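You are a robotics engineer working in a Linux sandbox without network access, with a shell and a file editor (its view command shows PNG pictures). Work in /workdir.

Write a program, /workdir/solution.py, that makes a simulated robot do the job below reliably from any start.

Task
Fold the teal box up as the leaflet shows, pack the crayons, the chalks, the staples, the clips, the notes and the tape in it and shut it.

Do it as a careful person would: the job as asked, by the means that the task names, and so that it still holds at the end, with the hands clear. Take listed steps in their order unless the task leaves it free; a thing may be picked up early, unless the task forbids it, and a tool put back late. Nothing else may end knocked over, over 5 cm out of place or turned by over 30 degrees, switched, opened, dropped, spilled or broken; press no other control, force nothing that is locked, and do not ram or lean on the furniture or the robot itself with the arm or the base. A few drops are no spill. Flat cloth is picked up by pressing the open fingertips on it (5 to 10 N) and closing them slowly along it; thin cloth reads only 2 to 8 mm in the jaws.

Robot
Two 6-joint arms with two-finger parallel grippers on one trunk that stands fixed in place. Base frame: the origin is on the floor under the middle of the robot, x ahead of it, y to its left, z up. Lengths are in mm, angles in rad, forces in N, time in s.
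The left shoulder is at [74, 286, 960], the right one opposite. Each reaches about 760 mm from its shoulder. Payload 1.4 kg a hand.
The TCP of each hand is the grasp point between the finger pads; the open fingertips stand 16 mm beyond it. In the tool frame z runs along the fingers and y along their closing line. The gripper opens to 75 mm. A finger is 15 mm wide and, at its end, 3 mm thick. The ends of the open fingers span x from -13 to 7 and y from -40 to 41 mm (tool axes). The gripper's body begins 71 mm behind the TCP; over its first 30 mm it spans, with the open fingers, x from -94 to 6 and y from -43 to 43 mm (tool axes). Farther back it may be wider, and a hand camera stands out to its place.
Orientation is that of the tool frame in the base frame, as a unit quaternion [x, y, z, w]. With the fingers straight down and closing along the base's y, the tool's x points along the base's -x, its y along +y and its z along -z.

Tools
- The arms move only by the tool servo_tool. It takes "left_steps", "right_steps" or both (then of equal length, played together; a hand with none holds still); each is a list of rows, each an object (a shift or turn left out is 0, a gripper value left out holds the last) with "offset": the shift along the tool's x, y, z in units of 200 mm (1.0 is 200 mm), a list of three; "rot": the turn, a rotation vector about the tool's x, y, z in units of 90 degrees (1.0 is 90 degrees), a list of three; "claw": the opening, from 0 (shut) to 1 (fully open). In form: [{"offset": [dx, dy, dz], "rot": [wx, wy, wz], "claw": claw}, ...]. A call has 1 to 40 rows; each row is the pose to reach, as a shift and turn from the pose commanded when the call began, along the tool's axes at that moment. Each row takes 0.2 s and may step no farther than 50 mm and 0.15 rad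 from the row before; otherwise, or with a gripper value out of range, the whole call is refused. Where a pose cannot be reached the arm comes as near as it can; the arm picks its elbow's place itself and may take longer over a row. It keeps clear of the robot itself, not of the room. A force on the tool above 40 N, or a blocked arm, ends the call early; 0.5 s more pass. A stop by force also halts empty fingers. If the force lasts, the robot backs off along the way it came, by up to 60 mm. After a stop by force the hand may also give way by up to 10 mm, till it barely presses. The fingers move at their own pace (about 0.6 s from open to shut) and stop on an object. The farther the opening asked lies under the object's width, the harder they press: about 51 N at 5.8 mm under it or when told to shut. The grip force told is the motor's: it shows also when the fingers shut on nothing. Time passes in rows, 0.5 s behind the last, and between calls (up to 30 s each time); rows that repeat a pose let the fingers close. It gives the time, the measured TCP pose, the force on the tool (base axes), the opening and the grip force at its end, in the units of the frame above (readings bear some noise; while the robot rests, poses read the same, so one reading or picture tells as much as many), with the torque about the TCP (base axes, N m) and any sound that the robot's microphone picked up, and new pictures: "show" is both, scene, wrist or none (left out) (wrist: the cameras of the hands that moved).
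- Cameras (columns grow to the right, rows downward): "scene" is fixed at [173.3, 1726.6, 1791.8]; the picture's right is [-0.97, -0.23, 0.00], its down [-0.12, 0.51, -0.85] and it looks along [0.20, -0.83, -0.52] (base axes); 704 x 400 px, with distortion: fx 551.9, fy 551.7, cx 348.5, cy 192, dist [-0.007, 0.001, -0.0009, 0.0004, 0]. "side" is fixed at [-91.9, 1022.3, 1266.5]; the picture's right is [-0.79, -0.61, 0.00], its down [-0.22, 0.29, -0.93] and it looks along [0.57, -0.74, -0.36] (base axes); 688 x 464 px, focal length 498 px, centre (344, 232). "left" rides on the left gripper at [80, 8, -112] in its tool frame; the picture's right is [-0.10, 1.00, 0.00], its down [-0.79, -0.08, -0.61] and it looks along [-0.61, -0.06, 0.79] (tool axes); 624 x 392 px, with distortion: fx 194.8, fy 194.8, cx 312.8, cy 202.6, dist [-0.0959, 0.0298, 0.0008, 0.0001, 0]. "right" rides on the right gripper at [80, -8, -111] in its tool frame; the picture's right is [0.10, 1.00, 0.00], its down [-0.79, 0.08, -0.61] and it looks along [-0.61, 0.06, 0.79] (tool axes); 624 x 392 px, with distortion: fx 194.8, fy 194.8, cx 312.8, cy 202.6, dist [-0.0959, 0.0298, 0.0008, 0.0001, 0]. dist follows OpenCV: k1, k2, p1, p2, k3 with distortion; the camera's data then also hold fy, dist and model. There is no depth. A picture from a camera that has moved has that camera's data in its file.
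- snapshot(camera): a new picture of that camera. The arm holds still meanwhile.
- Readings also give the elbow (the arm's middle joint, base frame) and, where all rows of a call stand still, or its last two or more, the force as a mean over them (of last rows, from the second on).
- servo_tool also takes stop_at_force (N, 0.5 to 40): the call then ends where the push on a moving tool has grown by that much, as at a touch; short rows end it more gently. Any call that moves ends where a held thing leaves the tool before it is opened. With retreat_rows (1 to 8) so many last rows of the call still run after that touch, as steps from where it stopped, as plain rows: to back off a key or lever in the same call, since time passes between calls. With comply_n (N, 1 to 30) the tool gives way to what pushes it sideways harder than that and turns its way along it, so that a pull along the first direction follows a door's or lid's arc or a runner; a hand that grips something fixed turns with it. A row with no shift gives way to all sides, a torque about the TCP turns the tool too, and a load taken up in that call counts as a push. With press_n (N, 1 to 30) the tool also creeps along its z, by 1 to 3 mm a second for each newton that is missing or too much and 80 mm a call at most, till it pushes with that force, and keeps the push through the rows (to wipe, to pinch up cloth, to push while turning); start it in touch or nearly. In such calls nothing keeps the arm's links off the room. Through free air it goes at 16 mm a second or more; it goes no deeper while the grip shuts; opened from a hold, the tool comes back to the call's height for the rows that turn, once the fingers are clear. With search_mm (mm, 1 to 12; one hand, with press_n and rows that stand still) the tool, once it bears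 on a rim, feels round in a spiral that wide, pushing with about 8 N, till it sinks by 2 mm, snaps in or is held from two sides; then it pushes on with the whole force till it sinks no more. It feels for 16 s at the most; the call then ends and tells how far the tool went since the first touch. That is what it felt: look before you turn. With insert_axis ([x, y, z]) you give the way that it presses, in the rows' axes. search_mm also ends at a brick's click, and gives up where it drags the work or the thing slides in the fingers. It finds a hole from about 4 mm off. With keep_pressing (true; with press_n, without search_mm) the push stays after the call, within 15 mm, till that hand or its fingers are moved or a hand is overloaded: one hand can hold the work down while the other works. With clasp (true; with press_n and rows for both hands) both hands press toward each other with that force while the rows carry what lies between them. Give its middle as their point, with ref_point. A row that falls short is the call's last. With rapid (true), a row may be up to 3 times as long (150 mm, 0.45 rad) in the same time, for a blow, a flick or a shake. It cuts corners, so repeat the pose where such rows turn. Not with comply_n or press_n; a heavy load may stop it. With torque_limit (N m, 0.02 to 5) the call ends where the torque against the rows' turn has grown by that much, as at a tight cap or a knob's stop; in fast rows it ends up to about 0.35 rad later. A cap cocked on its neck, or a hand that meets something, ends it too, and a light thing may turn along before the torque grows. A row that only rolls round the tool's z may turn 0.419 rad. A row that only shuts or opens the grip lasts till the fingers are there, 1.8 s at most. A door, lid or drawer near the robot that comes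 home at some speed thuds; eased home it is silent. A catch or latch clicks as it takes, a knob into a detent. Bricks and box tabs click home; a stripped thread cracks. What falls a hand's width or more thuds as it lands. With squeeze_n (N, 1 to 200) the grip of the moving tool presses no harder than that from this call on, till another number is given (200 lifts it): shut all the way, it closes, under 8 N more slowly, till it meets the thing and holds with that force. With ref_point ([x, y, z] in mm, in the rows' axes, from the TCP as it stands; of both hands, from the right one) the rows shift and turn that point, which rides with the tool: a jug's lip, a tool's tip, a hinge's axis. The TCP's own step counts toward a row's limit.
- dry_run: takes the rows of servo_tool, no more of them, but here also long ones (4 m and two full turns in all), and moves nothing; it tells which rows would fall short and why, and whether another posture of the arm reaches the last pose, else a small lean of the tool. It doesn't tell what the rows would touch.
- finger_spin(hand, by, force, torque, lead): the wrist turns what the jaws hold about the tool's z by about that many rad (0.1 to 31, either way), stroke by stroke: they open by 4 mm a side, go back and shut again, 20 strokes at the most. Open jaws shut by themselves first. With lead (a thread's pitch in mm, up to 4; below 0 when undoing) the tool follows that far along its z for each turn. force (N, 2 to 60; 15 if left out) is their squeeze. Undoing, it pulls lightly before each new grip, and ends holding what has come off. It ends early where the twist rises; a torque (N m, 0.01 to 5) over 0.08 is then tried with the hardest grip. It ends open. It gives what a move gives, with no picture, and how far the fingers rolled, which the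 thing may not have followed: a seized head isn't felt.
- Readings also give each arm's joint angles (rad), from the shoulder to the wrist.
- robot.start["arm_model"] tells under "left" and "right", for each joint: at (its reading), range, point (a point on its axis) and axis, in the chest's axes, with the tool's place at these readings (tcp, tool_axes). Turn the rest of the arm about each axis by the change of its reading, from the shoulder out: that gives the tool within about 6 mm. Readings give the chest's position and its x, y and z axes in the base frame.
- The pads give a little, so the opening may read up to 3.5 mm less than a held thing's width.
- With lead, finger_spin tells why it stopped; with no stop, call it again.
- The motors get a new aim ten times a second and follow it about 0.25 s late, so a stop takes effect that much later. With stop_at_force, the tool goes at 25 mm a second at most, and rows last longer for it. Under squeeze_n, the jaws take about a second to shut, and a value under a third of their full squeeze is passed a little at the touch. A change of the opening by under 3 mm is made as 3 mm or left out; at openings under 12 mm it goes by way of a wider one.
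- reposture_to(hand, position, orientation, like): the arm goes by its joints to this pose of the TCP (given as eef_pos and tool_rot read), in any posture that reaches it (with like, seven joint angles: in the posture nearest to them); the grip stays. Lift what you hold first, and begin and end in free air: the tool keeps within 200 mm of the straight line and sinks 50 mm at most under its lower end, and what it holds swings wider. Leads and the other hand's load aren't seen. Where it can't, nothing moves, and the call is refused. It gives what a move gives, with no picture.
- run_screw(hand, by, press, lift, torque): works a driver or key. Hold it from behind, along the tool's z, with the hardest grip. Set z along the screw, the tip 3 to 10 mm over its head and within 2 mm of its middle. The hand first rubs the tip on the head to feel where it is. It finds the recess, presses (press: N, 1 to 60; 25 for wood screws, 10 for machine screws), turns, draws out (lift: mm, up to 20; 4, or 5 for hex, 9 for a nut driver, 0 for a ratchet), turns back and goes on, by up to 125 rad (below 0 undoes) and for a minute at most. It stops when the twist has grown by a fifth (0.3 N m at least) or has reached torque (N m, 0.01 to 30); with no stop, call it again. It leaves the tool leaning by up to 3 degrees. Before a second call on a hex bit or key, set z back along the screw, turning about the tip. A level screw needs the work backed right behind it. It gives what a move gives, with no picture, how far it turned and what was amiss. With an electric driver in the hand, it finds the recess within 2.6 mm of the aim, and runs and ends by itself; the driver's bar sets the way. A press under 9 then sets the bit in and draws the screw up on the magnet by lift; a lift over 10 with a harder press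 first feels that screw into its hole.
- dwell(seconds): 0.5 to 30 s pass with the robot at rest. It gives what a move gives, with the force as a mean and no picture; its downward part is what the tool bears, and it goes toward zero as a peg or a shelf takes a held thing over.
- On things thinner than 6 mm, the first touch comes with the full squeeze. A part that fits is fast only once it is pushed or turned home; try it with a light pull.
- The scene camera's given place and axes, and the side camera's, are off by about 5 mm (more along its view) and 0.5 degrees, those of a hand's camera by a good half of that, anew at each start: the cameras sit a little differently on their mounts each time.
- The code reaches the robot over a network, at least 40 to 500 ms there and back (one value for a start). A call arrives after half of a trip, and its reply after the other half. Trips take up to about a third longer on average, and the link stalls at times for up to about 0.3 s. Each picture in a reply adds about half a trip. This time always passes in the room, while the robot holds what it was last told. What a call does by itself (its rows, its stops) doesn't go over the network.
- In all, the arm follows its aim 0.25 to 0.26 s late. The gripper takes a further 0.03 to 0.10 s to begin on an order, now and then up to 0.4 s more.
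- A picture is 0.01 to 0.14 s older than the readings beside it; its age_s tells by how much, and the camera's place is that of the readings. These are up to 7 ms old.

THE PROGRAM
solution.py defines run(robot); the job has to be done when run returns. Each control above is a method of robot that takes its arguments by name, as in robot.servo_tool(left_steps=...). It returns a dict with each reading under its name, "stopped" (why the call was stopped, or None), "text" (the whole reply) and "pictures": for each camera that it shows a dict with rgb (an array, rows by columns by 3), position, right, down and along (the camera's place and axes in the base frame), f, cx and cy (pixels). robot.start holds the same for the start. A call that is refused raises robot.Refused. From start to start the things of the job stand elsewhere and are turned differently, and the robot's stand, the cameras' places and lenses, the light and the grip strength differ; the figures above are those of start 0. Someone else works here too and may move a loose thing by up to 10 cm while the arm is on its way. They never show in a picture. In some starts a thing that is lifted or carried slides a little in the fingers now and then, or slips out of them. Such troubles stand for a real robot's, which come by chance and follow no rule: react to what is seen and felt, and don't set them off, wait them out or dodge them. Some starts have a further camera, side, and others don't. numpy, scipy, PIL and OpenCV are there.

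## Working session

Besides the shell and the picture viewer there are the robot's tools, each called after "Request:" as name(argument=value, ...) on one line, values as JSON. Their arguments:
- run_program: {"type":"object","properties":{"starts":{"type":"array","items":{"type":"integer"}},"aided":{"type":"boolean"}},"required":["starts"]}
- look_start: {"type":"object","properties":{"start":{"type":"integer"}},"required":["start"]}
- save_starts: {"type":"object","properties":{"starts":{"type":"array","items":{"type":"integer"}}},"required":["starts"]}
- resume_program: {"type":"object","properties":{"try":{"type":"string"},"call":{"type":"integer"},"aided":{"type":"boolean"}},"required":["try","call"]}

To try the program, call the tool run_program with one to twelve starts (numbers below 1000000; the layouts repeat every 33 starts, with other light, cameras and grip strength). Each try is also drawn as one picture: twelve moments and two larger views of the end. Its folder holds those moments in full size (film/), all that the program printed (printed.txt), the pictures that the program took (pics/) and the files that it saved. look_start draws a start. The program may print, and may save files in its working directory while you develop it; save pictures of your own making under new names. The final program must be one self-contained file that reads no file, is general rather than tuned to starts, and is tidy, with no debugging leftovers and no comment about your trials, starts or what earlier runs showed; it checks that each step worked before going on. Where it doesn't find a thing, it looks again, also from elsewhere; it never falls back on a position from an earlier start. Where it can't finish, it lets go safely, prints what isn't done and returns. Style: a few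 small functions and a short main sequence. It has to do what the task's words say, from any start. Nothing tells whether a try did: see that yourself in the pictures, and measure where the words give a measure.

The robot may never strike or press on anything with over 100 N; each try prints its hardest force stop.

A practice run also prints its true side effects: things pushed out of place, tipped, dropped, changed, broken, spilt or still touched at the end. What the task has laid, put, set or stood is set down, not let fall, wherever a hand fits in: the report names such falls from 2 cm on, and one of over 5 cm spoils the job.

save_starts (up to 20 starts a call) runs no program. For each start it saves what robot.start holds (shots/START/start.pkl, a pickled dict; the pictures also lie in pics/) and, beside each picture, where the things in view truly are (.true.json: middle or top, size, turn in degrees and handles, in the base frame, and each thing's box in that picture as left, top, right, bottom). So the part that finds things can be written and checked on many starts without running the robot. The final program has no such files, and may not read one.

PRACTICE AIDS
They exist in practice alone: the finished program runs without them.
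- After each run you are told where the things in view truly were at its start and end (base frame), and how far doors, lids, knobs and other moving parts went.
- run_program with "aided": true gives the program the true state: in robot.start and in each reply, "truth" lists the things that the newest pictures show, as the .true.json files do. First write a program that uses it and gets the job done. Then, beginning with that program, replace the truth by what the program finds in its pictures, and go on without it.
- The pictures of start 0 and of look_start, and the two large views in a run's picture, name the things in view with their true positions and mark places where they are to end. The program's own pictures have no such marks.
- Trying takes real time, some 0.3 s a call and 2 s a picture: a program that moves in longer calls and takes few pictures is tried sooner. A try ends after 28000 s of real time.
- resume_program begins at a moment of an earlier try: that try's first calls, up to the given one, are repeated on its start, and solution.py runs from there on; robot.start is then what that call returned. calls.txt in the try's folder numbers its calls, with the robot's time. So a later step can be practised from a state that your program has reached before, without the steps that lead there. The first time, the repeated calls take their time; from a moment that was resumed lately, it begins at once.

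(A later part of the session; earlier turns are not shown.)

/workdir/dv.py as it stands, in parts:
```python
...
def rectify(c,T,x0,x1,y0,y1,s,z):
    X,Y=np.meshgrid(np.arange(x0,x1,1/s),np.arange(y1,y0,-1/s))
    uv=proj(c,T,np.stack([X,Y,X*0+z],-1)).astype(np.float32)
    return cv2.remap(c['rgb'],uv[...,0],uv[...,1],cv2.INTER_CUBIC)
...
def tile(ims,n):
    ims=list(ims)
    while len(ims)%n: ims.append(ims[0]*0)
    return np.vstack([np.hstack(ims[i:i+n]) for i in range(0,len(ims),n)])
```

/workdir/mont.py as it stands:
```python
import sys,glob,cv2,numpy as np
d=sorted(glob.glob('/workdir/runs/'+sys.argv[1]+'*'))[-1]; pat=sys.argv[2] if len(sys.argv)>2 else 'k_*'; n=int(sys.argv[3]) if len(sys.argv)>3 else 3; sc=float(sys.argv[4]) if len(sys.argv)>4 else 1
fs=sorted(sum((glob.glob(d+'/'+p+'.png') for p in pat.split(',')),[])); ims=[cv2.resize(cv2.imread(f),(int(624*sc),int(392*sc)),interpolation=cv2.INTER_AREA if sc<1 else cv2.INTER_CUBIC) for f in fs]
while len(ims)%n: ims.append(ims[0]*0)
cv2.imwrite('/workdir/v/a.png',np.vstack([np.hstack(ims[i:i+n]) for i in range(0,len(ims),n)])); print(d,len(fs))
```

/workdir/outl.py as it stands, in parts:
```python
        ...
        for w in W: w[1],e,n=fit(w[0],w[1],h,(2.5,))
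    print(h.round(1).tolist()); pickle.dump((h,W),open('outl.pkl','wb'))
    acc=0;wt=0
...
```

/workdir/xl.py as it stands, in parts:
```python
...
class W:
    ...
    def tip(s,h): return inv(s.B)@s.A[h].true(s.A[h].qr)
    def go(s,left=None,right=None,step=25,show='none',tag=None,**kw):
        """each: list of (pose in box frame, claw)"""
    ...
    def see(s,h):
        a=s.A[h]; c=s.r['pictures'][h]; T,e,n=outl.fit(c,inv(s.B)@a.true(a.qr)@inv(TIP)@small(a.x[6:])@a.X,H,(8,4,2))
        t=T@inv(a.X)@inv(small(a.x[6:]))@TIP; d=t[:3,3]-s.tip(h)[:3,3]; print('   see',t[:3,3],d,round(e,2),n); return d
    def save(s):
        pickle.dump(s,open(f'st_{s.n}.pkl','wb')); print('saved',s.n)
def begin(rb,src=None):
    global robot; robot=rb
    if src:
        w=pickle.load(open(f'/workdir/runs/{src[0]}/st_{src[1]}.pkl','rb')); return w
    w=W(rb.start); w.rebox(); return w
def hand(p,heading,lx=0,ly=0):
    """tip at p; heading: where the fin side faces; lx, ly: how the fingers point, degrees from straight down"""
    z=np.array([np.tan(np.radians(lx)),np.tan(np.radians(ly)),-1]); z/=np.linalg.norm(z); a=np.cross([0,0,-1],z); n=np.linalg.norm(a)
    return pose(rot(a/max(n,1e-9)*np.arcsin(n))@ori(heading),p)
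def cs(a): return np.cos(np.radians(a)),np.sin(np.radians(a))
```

Request:
resume_program(try="runs/005_start23", call=11, aided=true)

```text
start 23: the program ran to its end; ended at 72 s after 22 calls; force stops 0; side effects: pack is still touched; picture: runs/009_start23/film.png
truly, at the start (base frame, mm): teal box middle [334.0, 74.0, 741.0], turned -91.0 degrees; crayons middle [527.0, -373.0, 761.0], turned 170.0 degrees; teal box inside top [336.0, 74.0, 743.0], turned -91.0 degrees; chalks middle [419.0, -354.0, 761.0], turned 170.0 degrees; staples middle [542.0, -286.0, 760.0], turned 170.0 degrees; clips middle [434.0, -267.0, 761.0], turned 170.0 degrees; notes middle [558.0, -200.0, 761.0], turned 170.0 degrees; tape middle [449.0, -181.0, 761.0], turned 170.0 degrees; teal box right front ear middle [233.0, -53.0, 741.0], turned to -0.0 degrees (shut 90.0, open 0.0); teal box right side middle [332.0, -55.0, 741.0], turned to 0.0 degrees (shut 90.0, open 0.0); teal box front wall middle [238.0, 76.0, 741.0], turned to -0.0 degrees (shut 90.0, open 0.0); teal box wall top middle [212.0, 76.0, 741.0], turned to -0.0 degrees (shut 90.0, open 0.0); teal box inner wall middle [186.0, 76.0, 741.0], turned to -0.0 degrees (shut 90.0, open 0.0); teal box right back ear middle [428.0, -57.0, 741.0], turned to 0.0 degrees (shut 90.0, open 0.0); teal box back wall middle [431.0, 72.0, 741.0], turned to -0.0 degrees (shut 90.0, open 0.0); teal box left front ear middle [237.0, 205.0, 741.0], turned to -0.0 degrees (shut 90.0, open 0.0)
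truly, at the end (base frame, mm): teal box middle [335.0, 74.0, 741.0], turned -91.0 degrees; crayons middle [527.0, -373.0, 761.0], turned 170.0 degrees; teal box inside top [336.0, 74.0, 743.0], turned -91.0 degrees; chalks middle [419.0, -354.0, 761.0], turned 170.0 degrees; staples middle [542.0, -286.0, 760.0], turned 170.0 degrees; clips middle [434.0, -267.0, 761.0], turned 170.0 degrees; notes middle [558.0, -200.0, 761.0], turned 170.0 degrees; tape middle [449.0, -181.0, 761.0], turned 170.0 degrees; teal box left side middle [337.0, 203.0, 741.0], turned to 0.0 degrees (shut 90.0, open 0.0); teal box right side middle [332.0, -55.0, 741.0], turned to 0.0 degrees (shut 90.0, open 0.0); teal box left front ear middle [238.0, 205.0, 742.0], turned to 0.0 degrees (shut 90.0, open 0.0); teal box left back ear middle [433.0, 201.0, 742.0], turned to 0.0 degrees (shut 90.0, open 0.0); teal box front wall middle [238.0, 76.0, 741.0], turned to 0.0 degrees (shut 90.0, open 0.0); teal box back wall middle [431.0, 72.0, 741.0], turned to 0.0 degrees (shut 90.0, open 0.0); teal box right front ear middle [233.0, -53.0, 742.0], turned to 0.0 degrees (shut 90.0, open 0.0); teal box right back ear middle [428.0, -57.0, 742.0], turned to 0.0 degrees (shut 90.0, open 0.0)
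truly, parts that move: teal box right front ear turns from 90 (shut) to 0 (open) degrees: -0 at the start, -0 to -0 on the way, 0 at the end; teal box right side turns from 90 (shut) to 0 (open) degrees: 0 at the start, 0 to 0 on the way, 0 at the end; teal box front wall turns from 90 (shut) to 0 (open) degrees: -0 at the start, -0 to -0 on the way, 0 at the end; teal box wall top turns from 90 (shut) to 0 (open) degrees: -0 at the start, -0 to -0 on the way, 0 at the end; teal box inner wall turns from 90 (shut) to 0 (open) degrees: -0 at the start, -0 to -0 on the way, -0 at the end; teal box right back ear turns from 90 (shut) to 0 (open) degrees: 0 at the start, 0 to 0 on the way, 0 at the end; teal box back wall turns from 90 (shut) to 0 (open) degrees: -0 at the start, -0 to -0 on the way, 0 at the end; teal box left front ear turns from 90 (shut) to 0 (open) degrees: -0 at the start, -0 to -0 on the way, 0 at the end
13 press r [42.4 -0.9  5.6] F[-0.3 -0.5 11.9] o0.0
   see [-166.6   -3.5   14.5] [-2.4 -1.8  1.7] 0.09 86
15 down(90, 0, 5) l [-154.9   -0.3    3.9] F[0.4 0.1 6.5] o0.0 {} [([335.0, 74.0, 741.0], -91.0, 0)]
   see [-155.9   -2.3    2.2] [-1.  -2.  -1.7] 0.1 77
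16 push l [-150.4   -0.5    4.1] F[-6.5 -2.5  4.9] o0.0 {} [([335.0, 74.0, 741.0], -91.0, 0)]
   see [-154.1   -2.4    4.3] [-3.7 -1.9  0.2] 0.09 78
17 lift l [-150.    -0.1    8.1] F[-4.6 -0.3 -3.1] o0.0 {'left side': 4} [([335.0, 74.0, 741.0], -91.0, 0)]
18 lift l [-134.     4.4   18.8] F[ 0.  -0.2 -0.9] o0.0 {} [([335.0, 74.0, 741.0], -91.0, 0)]
saved 18
   see [-170.2   -1.6   12.5] [-3.8  0.8  0.1] 0.07 98
20 down(90, 12, 5) l [-154.1   -2.8    4.1] F[-0.7  0.7  6.8] o0.0 {} [([335.0, 74.0, 741.0], -91.0, 0)]
   see [-157.3   -2.9    4. ] [-3.2 -0.1 -0.1] 0.06 88
21 push l [-149.2   -3.4    4.1] F[-5.8  0.2  5.3] o0.0 {} [([335.0, 74.0, 741.0], -91.0, 0)]
   see [-154.    -3.3    4.3] [-4.9  0.1  0.2] 0.05 87
22 lift l [-149.    -3.5    7.1] F[-4.7 -0.1 -2.7] o0.0 {'left side': 4} [([335.0, 74.0, 741.0], -91.0, 0)]
23 lift l [-133.3    2.6   19.5] F[-0.1  1.1 -1.9] o0.0 {} [([335.0, 74.0, 741.0], -91.0, 0)]
saved 23
   see [-165.7   -2.3   12.8] [-1.2  0.9  0.1] 0.13 171
25 down(0, 10, 4) l [-160.8   -2.5    3. ] F[0.4 0.  5.6] o0.0 {} [([335.0, 74.0, 741.0], -91.0, 0)]
   see [-162.2   -2.3    2.6] [-1.4  0.2 -0.3] 0.16 170
26 push l [-157.8   -2.2    3.2] F[-4.4 -1.3  6. ] o0.0 {} [([335.0, 74.0, 741.0], -91.0, 0)]
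   see [-161.3   -2.2    2.8] [-3.5  0.  -0.4] 0.13 152
27 lift l [-141.4    3.9   11. ] F[-0.1  0.4 -2.4] o0.0 {} [([335.0, 74.0, 741.0], -91.0, 0)]
28 lift l [-139.6    5.1   17.5] F[-0.5  1.5 -2. ] o0.0 {} [([335.0, 74.0, 741.0], -91.0, 0)]
saved 28
   see [-171.1   -2.4   13.4] [-5.   1.4  0.4] 0.15 197
30 down(0, 30, 4) l [-157.1   -3.1    4.8] F[-3.  -1.6  8.7] o0.0 {} [([335.0, 74.0, 741.0], -91.0, 0)]
   see [-161.6   -1.9    4.6] [-4.5  1.2 -0.2] 0.15 199
31 push l [-145.3   -5.     6.5] F[-1.4  0.1  0.9] o0.0 {} [([335.0, 74.0, 741.0], -91.0, 0)]
   see [-150.1   -4.5    6.4] [-4.8  0.5 -0. ] 0.14 206
32 lift l [-140.    -4.2   12.6] F[ 0.8 -0.2 -3.4] o0.0 {} [([335.0, 74.0, 741.0], -91.0, 0)]
33 lift l [-139.5   -0.6   21. ] F[ 0.4 -1.6 -1.1] o0.0 {} [([335.0, 74.0, 741.0], -91.0, 0)]
saved 33
```

```bash
cd /workdir; python3 mont.py 009 'k_*left' 4 .75
```

```text
/workdir/runs/009_start23 16
```

View /workdir/v/a.png

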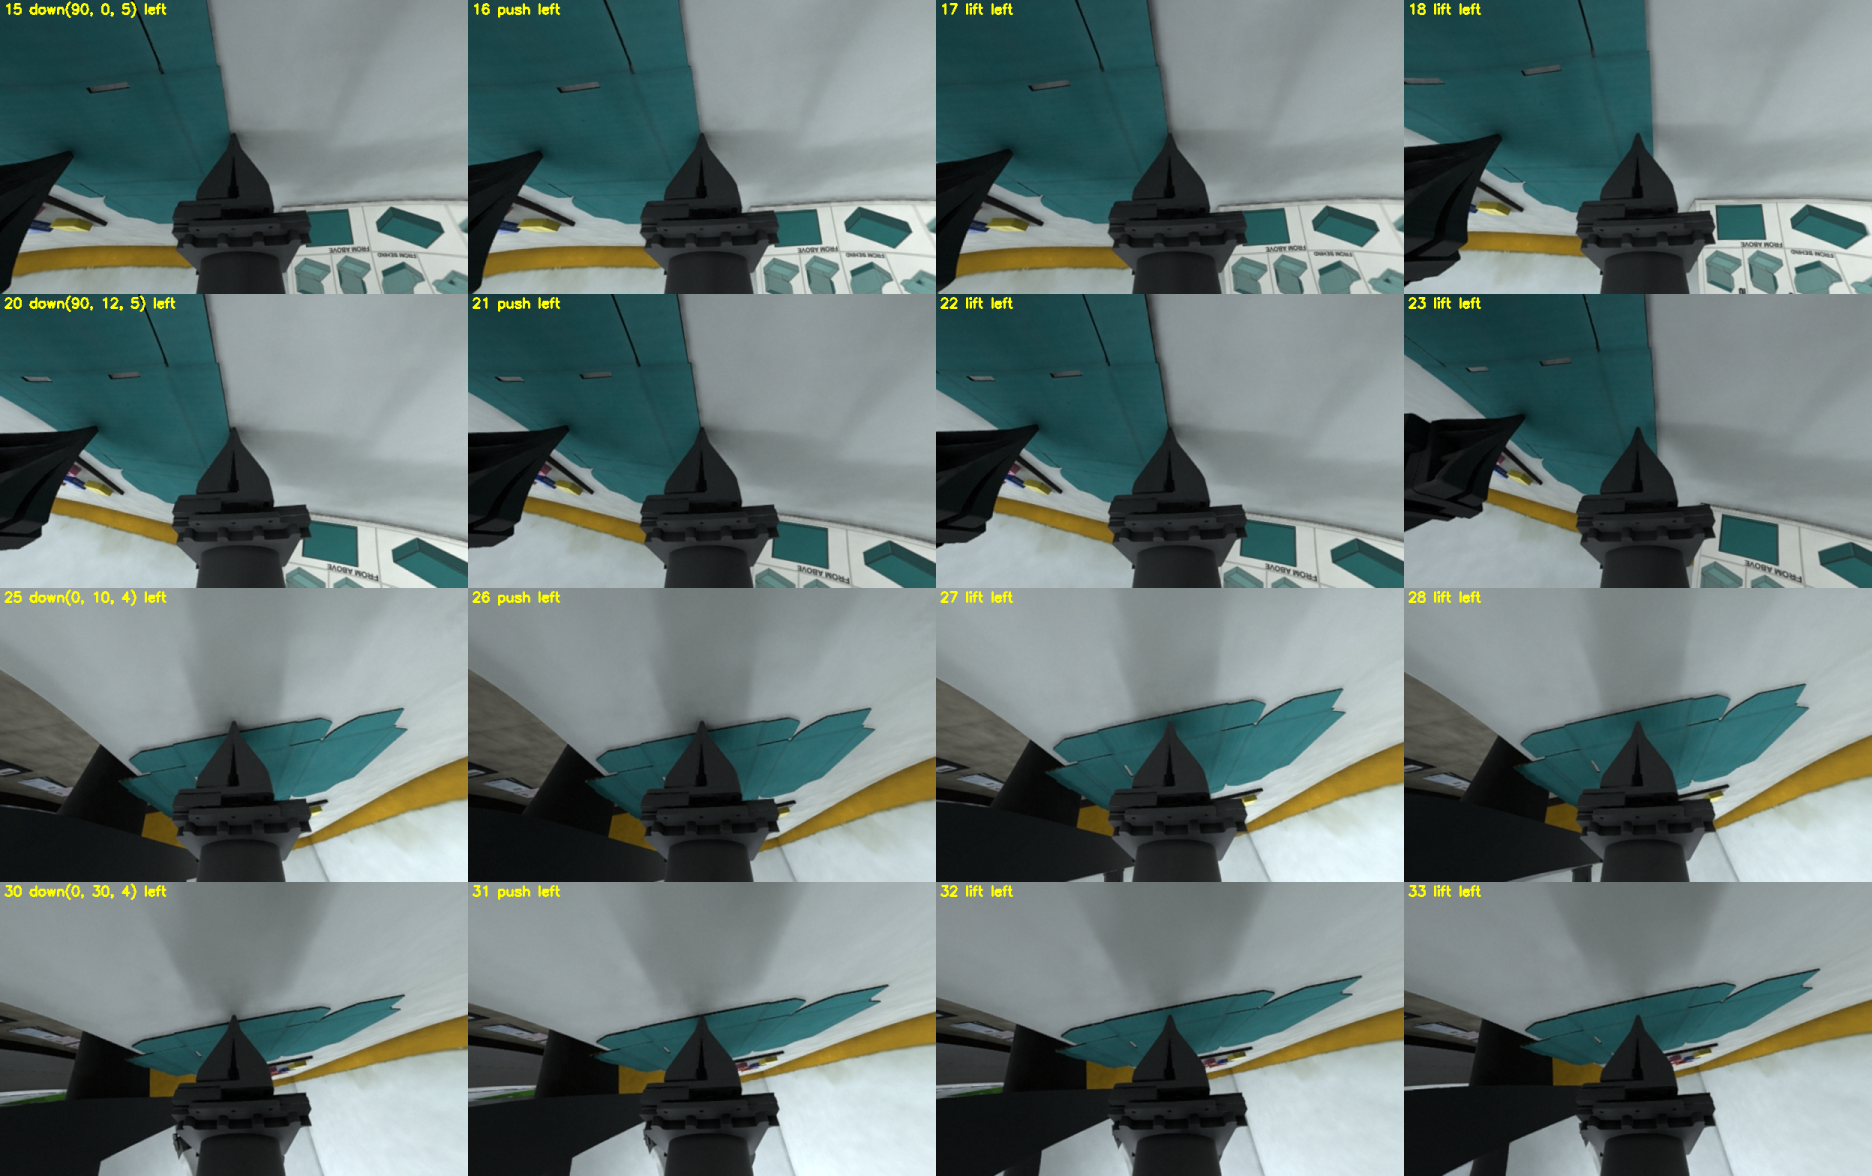

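```bash
cd /workdir; cat > solution.py <<'E'
import sys; sys.path.insert(0,'/workdir')
from xl import *
def run(robot):
    w=begin(robot,('005_start23',11))
    Hd=lambda z:hand((20,0,z),170,-35,10)
    w.go(right=[(Hd(40),0),(Hd(12),0)])
    w.go(right=[(Hd(6.5),0),(Hd(6.5),0,(0,0,-18))],step=5,tag='press')
    for hd,lx,ly,F in ((90,5,10,5),(90,5,10,9),(90,15,10,12)):
        d=np.zeros(3)
        L=lambda x,z,l=0:hand((x-d[0],0,z),hd,lx+l,ly)
        w.go(left=[(L(-175,40),0),(L(-166,25),0),(L(-164,14),0)],show='wrist'); d=w.see('left')
        e=-154
        w.go(left=[(L(e-3,10),0),(L(e-3,3.5),0),(L(e-3,3.5),0,(0,0,-1))],step=5)
        z=w.tip('left')[2,3]
        w.go(left=[(L(e,z),0,(1,0,-1)),(L(e,z),0,(F,0,-2))],step=5,tag='push')
        def arc(a):
            c,s=cs(a); return (L(-106.5-47.5*c,z+47.5*s),0,(F*c+1.5*s,0,-F*s+1.5*c))
        w.go(left=[arc(a) for a in (4,10,18,26)],step=9,tag='lift',show='wrist')
        w.save()
        if w.T['left side']['now']>8: break
    else: return
    w.go(left=[arc(a) for a in (34,42,50)],step=9,tag='lift',show='wrist')
    w.save()
    w.go(left=[(L(-150,40),0),(L(-170,30),0)],tag='off',show='wrist')
    w.save()
E
```

```text
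(no output)
```

Request:
resume_program(try="runs/005_start23", call=11, aided=true)

```text
start 23: the program ran to its end; ended at 60 s after 14 calls; force stops 0; side effects: pack is still touched; picture: runs/010_start23/film.png
truly, at the start (base frame, mm): teal box middle [334.0, 74.0, 741.0], turned -91.0 degrees; crayons middle [527.0, -373.0, 761.0], turned 170.0 degrees; teal box inside top [336.0, 74.0, 743.0], turned -91.0 degrees; chalks middle [419.0, -354.0, 761.0], turned 170.0 degrees; staples middle [542.0, -286.0, 760.0], turned 170.0 degrees; clips middle [434.0, -267.0, 761.0], turned 170.0 degrees; notes middle [558.0, -200.0, 761.0], turned 170.0 degrees; tape middle [449.0, -181.0, 761.0], turned 170.0 degrees; teal box right front ear middle [233.0, -53.0, 741.0], turned to -0.0 degrees (shut 90.0, open 0.0); teal box right side middle [332.0, -55.0, 741.0], turned to 0.0 degrees (shut 90.0, open 0.0); teal box front wall middle [238.0, 76.0, 741.0], turned to -0.0 degrees (shut 90.0, open 0.0); teal box wall top middle [212.0, 76.0, 741.0], turned to -0.0 degrees (shut 90.0, open 0.0); teal box inner wall middle [186.0, 76.0, 741.0], turned to -0.0 degrees (shut 90.0, open 0.0); teal box right back ear middle [428.0, -57.0, 741.0], turned to 0.0 degrees (shut 90.0, open 0.0); teal box back wall middle [431.0, 72.0, 741.0], turned to -0.0 degrees (shut 90.0, open 0.0); teal box left front ear middle [237.0, 205.0, 741.0], turned to -0.0 degrees (shut 90.0, open 0.0)
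truly, at the end (base frame, mm): teal box middle [334.0, 74.0, 741.0], turned -91.0 degrees; crayons middle [527.0, -373.0, 761.0], turned 170.0 degrees; teal box inside top [336.0, 74.0, 743.0], turned -91.0 degrees; chalks middle [419.0, -354.0, 761.0], turned 170.0 degrees; staples middle [542.0, -286.0, 760.0], turned 170.0 degrees; clips middle [434.0, -267.0, 761.0], turned 170.0 degrees; notes middle [558.0, -200.0, 761.0], turned 170.0 degrees; tape middle [449.0, -181.0, 761.0], turned 170.0 degrees; teal box left side middle [337.0, 203.0, 741.0], turned to 0.0 degrees (shut 90.0, open 0.0); teal box front wall middle [238.0, 76.0, 741.0], turned to 0.0 degrees (shut 90.0, open 0.0); teal box right side middle [332.0, -55.0, 741.0], turned to 0.0 degrees (shut 90.0, open 0.0); teal box left front ear middle [238.0, 205.0, 742.0], turned to -0.0 degrees (shut 90.0, open 0.0); teal box back wall middle [431.0, 72.0, 741.0], turned to 0.0 degrees (shut 90.0, open 0.0); teal box left back ear middle [433.0, 201.0, 742.0], turned to 0.0 degrees (shut 90.0, open 0.0); teal box wall top middle [212.0, 76.0, 742.0], turned to -0.0 degrees (shut 90.0, open 0.0); teal box right front ear middle [233.0, -53.0, 742.0], turned to 0.0 degrees (shut 90.0, open 0.0)
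truly, parts that move: teal box right front ear turns from 90 (shut) to 0 (open) degrees: -0 at the start, -0 to -0 on the way, 0 at the end; teal box right side turns from 90 (shut) to 0 (open) degrees: 0 at the start, 0 to 0 on the way, 0 at the end; teal box front wall turns from 90 (shut) to 0 (open) degrees: -0 at the start, -0 to -0 on the way, 0 at the end; teal box wall top turns from 90 (shut) to 0 (open) degrees: -0 at the start, -0 to -0 on the way, -0 at the end; teal box inner wall turns from 90 (shut) to 0 (open) degrees: -0 at the start, -0 to -0 on the way, -0 at the end; teal box right back ear turns from 90 (shut) to 0 (open) degrees: 0 at the start, 0 to 0 on the way, 0 at the end; teal box back wall turns from 90 (shut) to 0 (open) degrees: -0 at the start, -0 to -0 on the way, 0 at the end; teal box left front ear turns from 90 (shut) to 0 (open) degrees: -0 at the start, -0 to -0 on the way, -0 at the end
13 press r [24.6 -4.8  2.7] F[ 1.4 -1.2 20.5] o0.0
   see [-167.9   -1.7   13.8] [-2.9 -0.6  1. ] 0.1 87
16 push l [-149.7   -1.9    3.9] F[-5.9  0.6  4.8] o0.0
17 lift l [-126.6    4.3   28.1] F[ 0.2 -0.7 -1.3] o0.0 {} [([334.0, 74.0, 741.0], -91.0, 0)]
saved 17
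   see [-167.8   -1.9   13.8] [-2.7  0.8  0.7] 0.06 86
20 push l [-148.7   -1.     4. ] F[-9.2  0.7  6.2] o0.0
21 lift l [-110.6    5.    29.5] F[-0.9 -1.6 -1.7] o0.0 {} [([334.0, 74.0, 741.0], -91.0, 0)]
saved 21
   see [-168.4   -1.4   12.8] [-4.   0.4 -0.4] 0.04 99
24 push l [-147.2   -2.2    4.7] F[-12.2  -0.6   3.7] o0.0
25 lift l [-106.3   -3.8   33. ] F[ 0.1 -0.9 -1.9] o0.0 {} [([334.0, 74.0, 741.0], -91.0, 0)]
saved 25
```

```bash
cd /workdir; python3 - <<'E'
from dv import *
h,W=pickle.load(open('outl.pkl','rb'))
D={f:(c,B@T) for c,T,f,T0,B in W}
ims=[]
for s in range(33):
    c,T=D.get(f'{s}scene') or D[f'{s}left']
    im=rectify(c,T,0,1000,-520,760,.26,740)
    c,T=D[f'{s}left']; im2=rectify(c,T,0,1000,-520,760,.26,740)
    k=np.percentile(im,90)/np.percentile(im2,90)
    im=np.where((im.astype(int).sum(2)>im2.astype(int).sum(2)*k+10)[...,None]|(im2.sum(2)<70)[...,None],im,np.clip(im2*k,0,255))
    im=np.ascontiguousarray(np.clip(im*190./np.percentile(im,90),0,255).astype(np.uint8))
    for x in range(200,1000,200): cv2.line(im,(int(x*.26),0),(int(x*.26),400),(255,0,0))
    for y in (-300,0,300): cv2.line(im,(0,int((760-y)*.26)),(30,int((760-y)*.26)),(255,255,0))
    cv2.putText(im,str(s),(3,20),0,.7,(255,255,0),2); ims.append(im)
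save('v/a.png',tile(ims,7))
E
```

```text
(no output)
```

View /workdir/v/a.png

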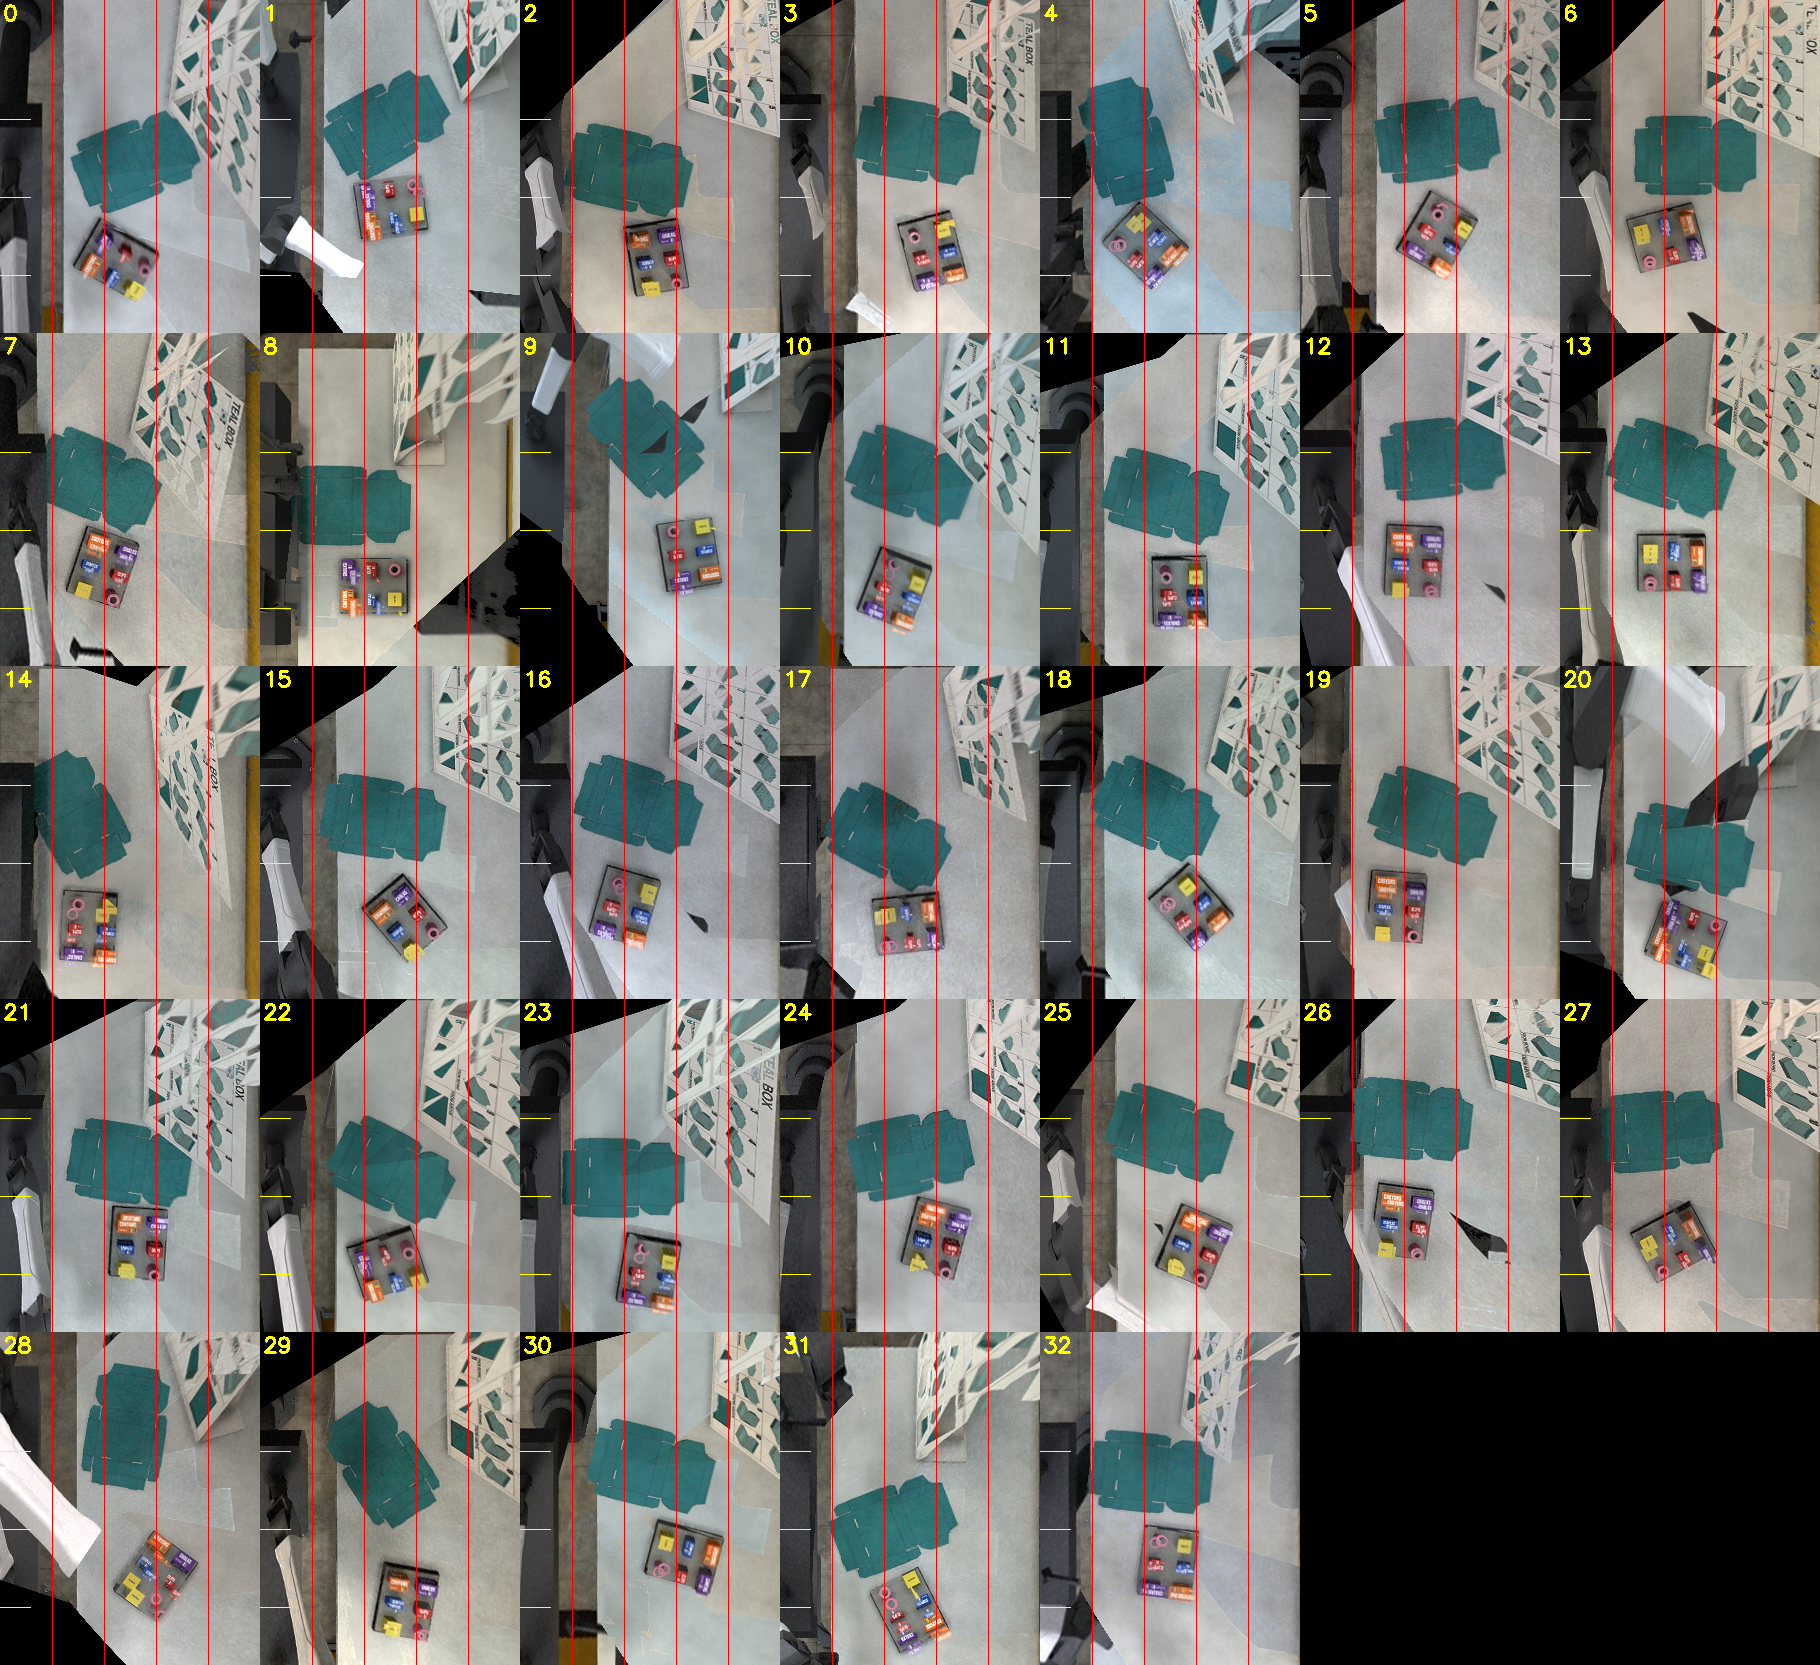

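```bash
cd /workdir; cat > solution.py <<'E'
import sys; sys.path.insert(0,'/workdir')
from xl import *
def run(robot):
    w=begin(robot,('005_start23',11))
    Hd=lambda z:hand((20,40,z),170,-35,10)
    w.go(right=[(Hd(40),0),(Hd(12),0)])
    w.go(right=[(Hd(6.5),0),(Hd(6.5),0,(0,0,-14))],step=5,tag='press')
    d=np.zeros(3); F=4
    L=lambda y,z,l=0:hand((-130-d[0],y-d[1],z),0,0,-l)
    w.go(left=[(L(135,50),0),(L(130,14),0)],show='wrist'); d=w.see('left')
    e=125.5
    w.go(left=[(L(e+3,10),0),(L(e+3,3.5),0),(L(e+3,3.5),0,(0,0,-1))],step=5)
    z=w.tip('left')[2,3]
    w.go(left=[(L(e,z),0,(0,-1,-1)),(L(e,z),0,(0,-F,-1))],step=5,tag='push',show='wrist'); w.see('left')
    w.save()
    def arc(a,f=F,r=55):
        c,s=cs(a); return (L(70.7+r*c,z+r*s,a/2),0,(0,-f*c,-f*s))
    for a in (4,8,14,22,32,45,60):
        w.go(left=[arc(a-2),arc(a)],step=9,tag=f'lift{a}',show='wrist')
        if w.T['left back ear']['now']<2 and a>5: break
    w.save()
    w.go(left=[(L(150,50),0),(L(170,50),0)],tag='off',show='wrist')
    w.save()
E
```

```text
(no output)
```

Request:
resume_program(try="runs/005_start23", call=11, aided=true)

```text
start 23: the program crashed; ended at 53 s after 13 calls; force stops 0; side effects: pack is still touched; pack left dust is still touched; picture: runs/011_start23/film.png
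truly, at the start (base frame, mm): teal box middle [334.0, 74.0, 741.0], turned -91.0 degrees; crayons middle [527.0, -373.0, 761.0], turned 170.0 degrees; teal box inside top [336.0, 74.0, 743.0], turned -91.0 degrees; chalks middle [419.0, -354.0, 761.0], turned 170.0 degrees; staples middle [542.0, -286.0, 760.0], turned 170.0 degrees; clips middle [434.0, -267.0, 761.0], turned 170.0 degrees; notes middle [558.0, -200.0, 761.0], turned 170.0 degrees; tape middle [449.0, -181.0, 761.0], turned 170.0 degrees; teal box right front ear middle [233.0, -53.0, 741.0], turned to -0.0 degrees (shut 90.0, open 0.0); teal box right side middle [332.0, -55.0, 741.0], turned to 0.0 degrees (shut 90.0, open 0.0); teal box front wall middle [238.0, 76.0, 741.0], turned to -0.0 degrees (shut 90.0, open 0.0); teal box wall top middle [212.0, 76.0, 741.0], turned to -0.0 degrees (shut 90.0, open 0.0); teal box inner wall middle [186.0, 76.0, 741.0], turned to -0.0 degrees (shut 90.0, open 0.0); teal box right back ear middle [428.0, -57.0, 741.0], turned to 0.0 degrees (shut 90.0, open 0.0); teal box back wall middle [431.0, 72.0, 741.0], turned to -0.0 degrees (shut 90.0, open 0.0); teal box left front ear middle [237.0, 205.0, 741.0], turned to -0.0 degrees (shut 90.0, open 0.0)
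truly, at the end (base frame, mm): teal box middle [334.0, 74.0, 741.0], turned -91.0 degrees; crayons middle [527.0, -373.0, 761.0], turned 170.0 degrees; teal box inside top [336.0, 74.0, 743.0], turned -91.0 degrees; chalks middle [419.0, -354.0, 761.0], turned 170.0 degrees; staples middle [542.0, -286.0, 760.0], turned 170.0 degrees; clips middle [434.0, -267.0, 761.0], turned 170.0 degrees; notes middle [558.0, -200.0, 761.0], turned 170.0 degrees; tape middle [449.0, -181.0, 761.0], turned 170.0 degrees; teal box left lid wing middle [527.0, 190.0, 742.0], turned to -0.0 degrees (shut 90.0, open 0.0); teal box back wall middle [431.0, 72.0, 741.0], turned to 0.1 degrees (shut 90.0, open 0.0); teal box left back ear middle [432.0, 201.0, 746.0], turned to 11.0 degrees (shut 90.0, open 0.0); teal box lid middle [522.0, 71.0, 742.0], turned to -0.0 degrees (shut 90.0, open 0.0); teal box right side middle [332.0, -55.0, 741.0], turned to 0.1 degrees (shut 90.0, open 0.0); teal box right back ear middle [428.0, -57.0, 742.0], turned to 0.1 degrees (shut 90.0, open 0.0); teal box front wall middle [237.0, 75.0, 742.0], turned to -0.0 degrees (shut 90.0, open 0.0); teal box lid flap middle [610.0, 69.0, 742.0], turned to -0.0 degrees (shut 90.0, open 0.0)
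truly, parts that move: teal box right front ear turns from 90 (shut) to 0 (open) degrees: -0 at the start, -0 to -0 on the way, -0 at the end; teal box right side turns from 90 (shut) to 0 (open) degrees: 0 at the start, 0 to 0.1 on the way, 0.1 at the end; teal box front wall turns from 90 (shut) to 0 (open) degrees: -0 at the start, -0 to -0 on the way, -0 at the end; teal box wall top turns from 90 (shut) to 0 (open) degrees: -0 at the start, -0 to -0 on the way, -0 at the end; teal box inner wall turns from 90 (shut) to 0 (open) degrees: -0 at the start, -0 to -0 on the way, -0 at the end; teal box right back ear turns from 90 (shut) to 0 (open) degrees: 0 at the start, 0 to 0.1 on the way, 0.1 at the end; teal box back wall turns from 90 (shut) to 0 (open) degrees: -0 at the start, -0 to 0.1 on the way, 0.1 at the end; teal box left front ear turns from 90 (shut) to 0 (open) degrees: -0 at the start, -0 to -0 on the way, -0 at the end
13 press r [24.7 37.1  3.9] F[ 0.7 -1.7 15.9] o0.0
   see [-133.1  126.1   10. ] [-2.3 -1.7 -5.5] 0.1 142
16 push l [-128.8  124.     6.8] F[0.5 6.5 0.5] o0.0 {} [([334.0, 74.0, 741.0], -91.0, 0)]
   see [-131.2  125.4    1.6] [-2.4  1.3 -5.1] 0.07 145
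saved 16
17 lift4 l [-129.9  123.8   10.2] F[-1.3  1.5  1.5] o0.0 {'left back ear': 4} [([334.0, 74.0, 741.0], -91.0, 0)]
18 lift8 l [-130.   123.8   13.7] F[-1.5  0.6  1.1] o0.0 {'left back ear': 7} [([334.0, 74.0, 741.0], -91.0, 0)]
19 lift14 l [-129.2  123.1   18.6] F[-1.4  0.7  0.2] o0.0 {'left back ear': 12} [([334.0, 74.0, 741.0], -91.0, 0)]
20 lift22 l [-128.9  121.4   25.8] F[-0.9 -0.9  0.3] o0.0 {'left back ear': 20} [([334.0, 74.0, 741.0], -91.0, 0)]
21 lift32 l [-129.3  118.6   33.6] F[-0.7 -1.2  1.3] o0.0 {'left back ear': 29} [([334.0, 74.0, 741.0], -91.0, 0)]
22 lift45 l [-128.   119.7   34.1] F[-2.6 -3.3  0.2] o0.0 {'left back ear': 30} [([334.0, 74.0, 741.0], -91.0, 0)]
IK left 77 [ 0.3  1.3  0.5  1.5  1.4 -1.4]
IK left 105 [ 0.3  1.4  0.4  1.5  1.4 -1.4]
23 lift60 l [-101.   176.    14.4] F[ 1.6  4.3 -0.1] o0.0 {'left back ear': 11} [([334.0, 74.0, 741.0], -91.0, 0)]
saved 23
Traceback (most recent call last):
  File "solution.py", line 22, in run
    w.go(left=[(L(150,50),0),(L(170,50),0)],tag='off',show='wrist')
    ~~~~^^^^^^^^^^^^^^^^^^^^^^^^^^^^^^^^^^^^^^^^^^^^^^^^^^^^^^^^^^^
  File "/workdir/xl.py", line 56, in go
    r=s.call('servo_tool',**k,**kw,show=show if i+40>=N else 'none')
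  File "/workdir/xl.py", line 30, in call
    r=getattr(robot,f)(**k); s.n+=1; s.note(r); return r
Refused: row 1 steps farther than a row can; nothing moved
```

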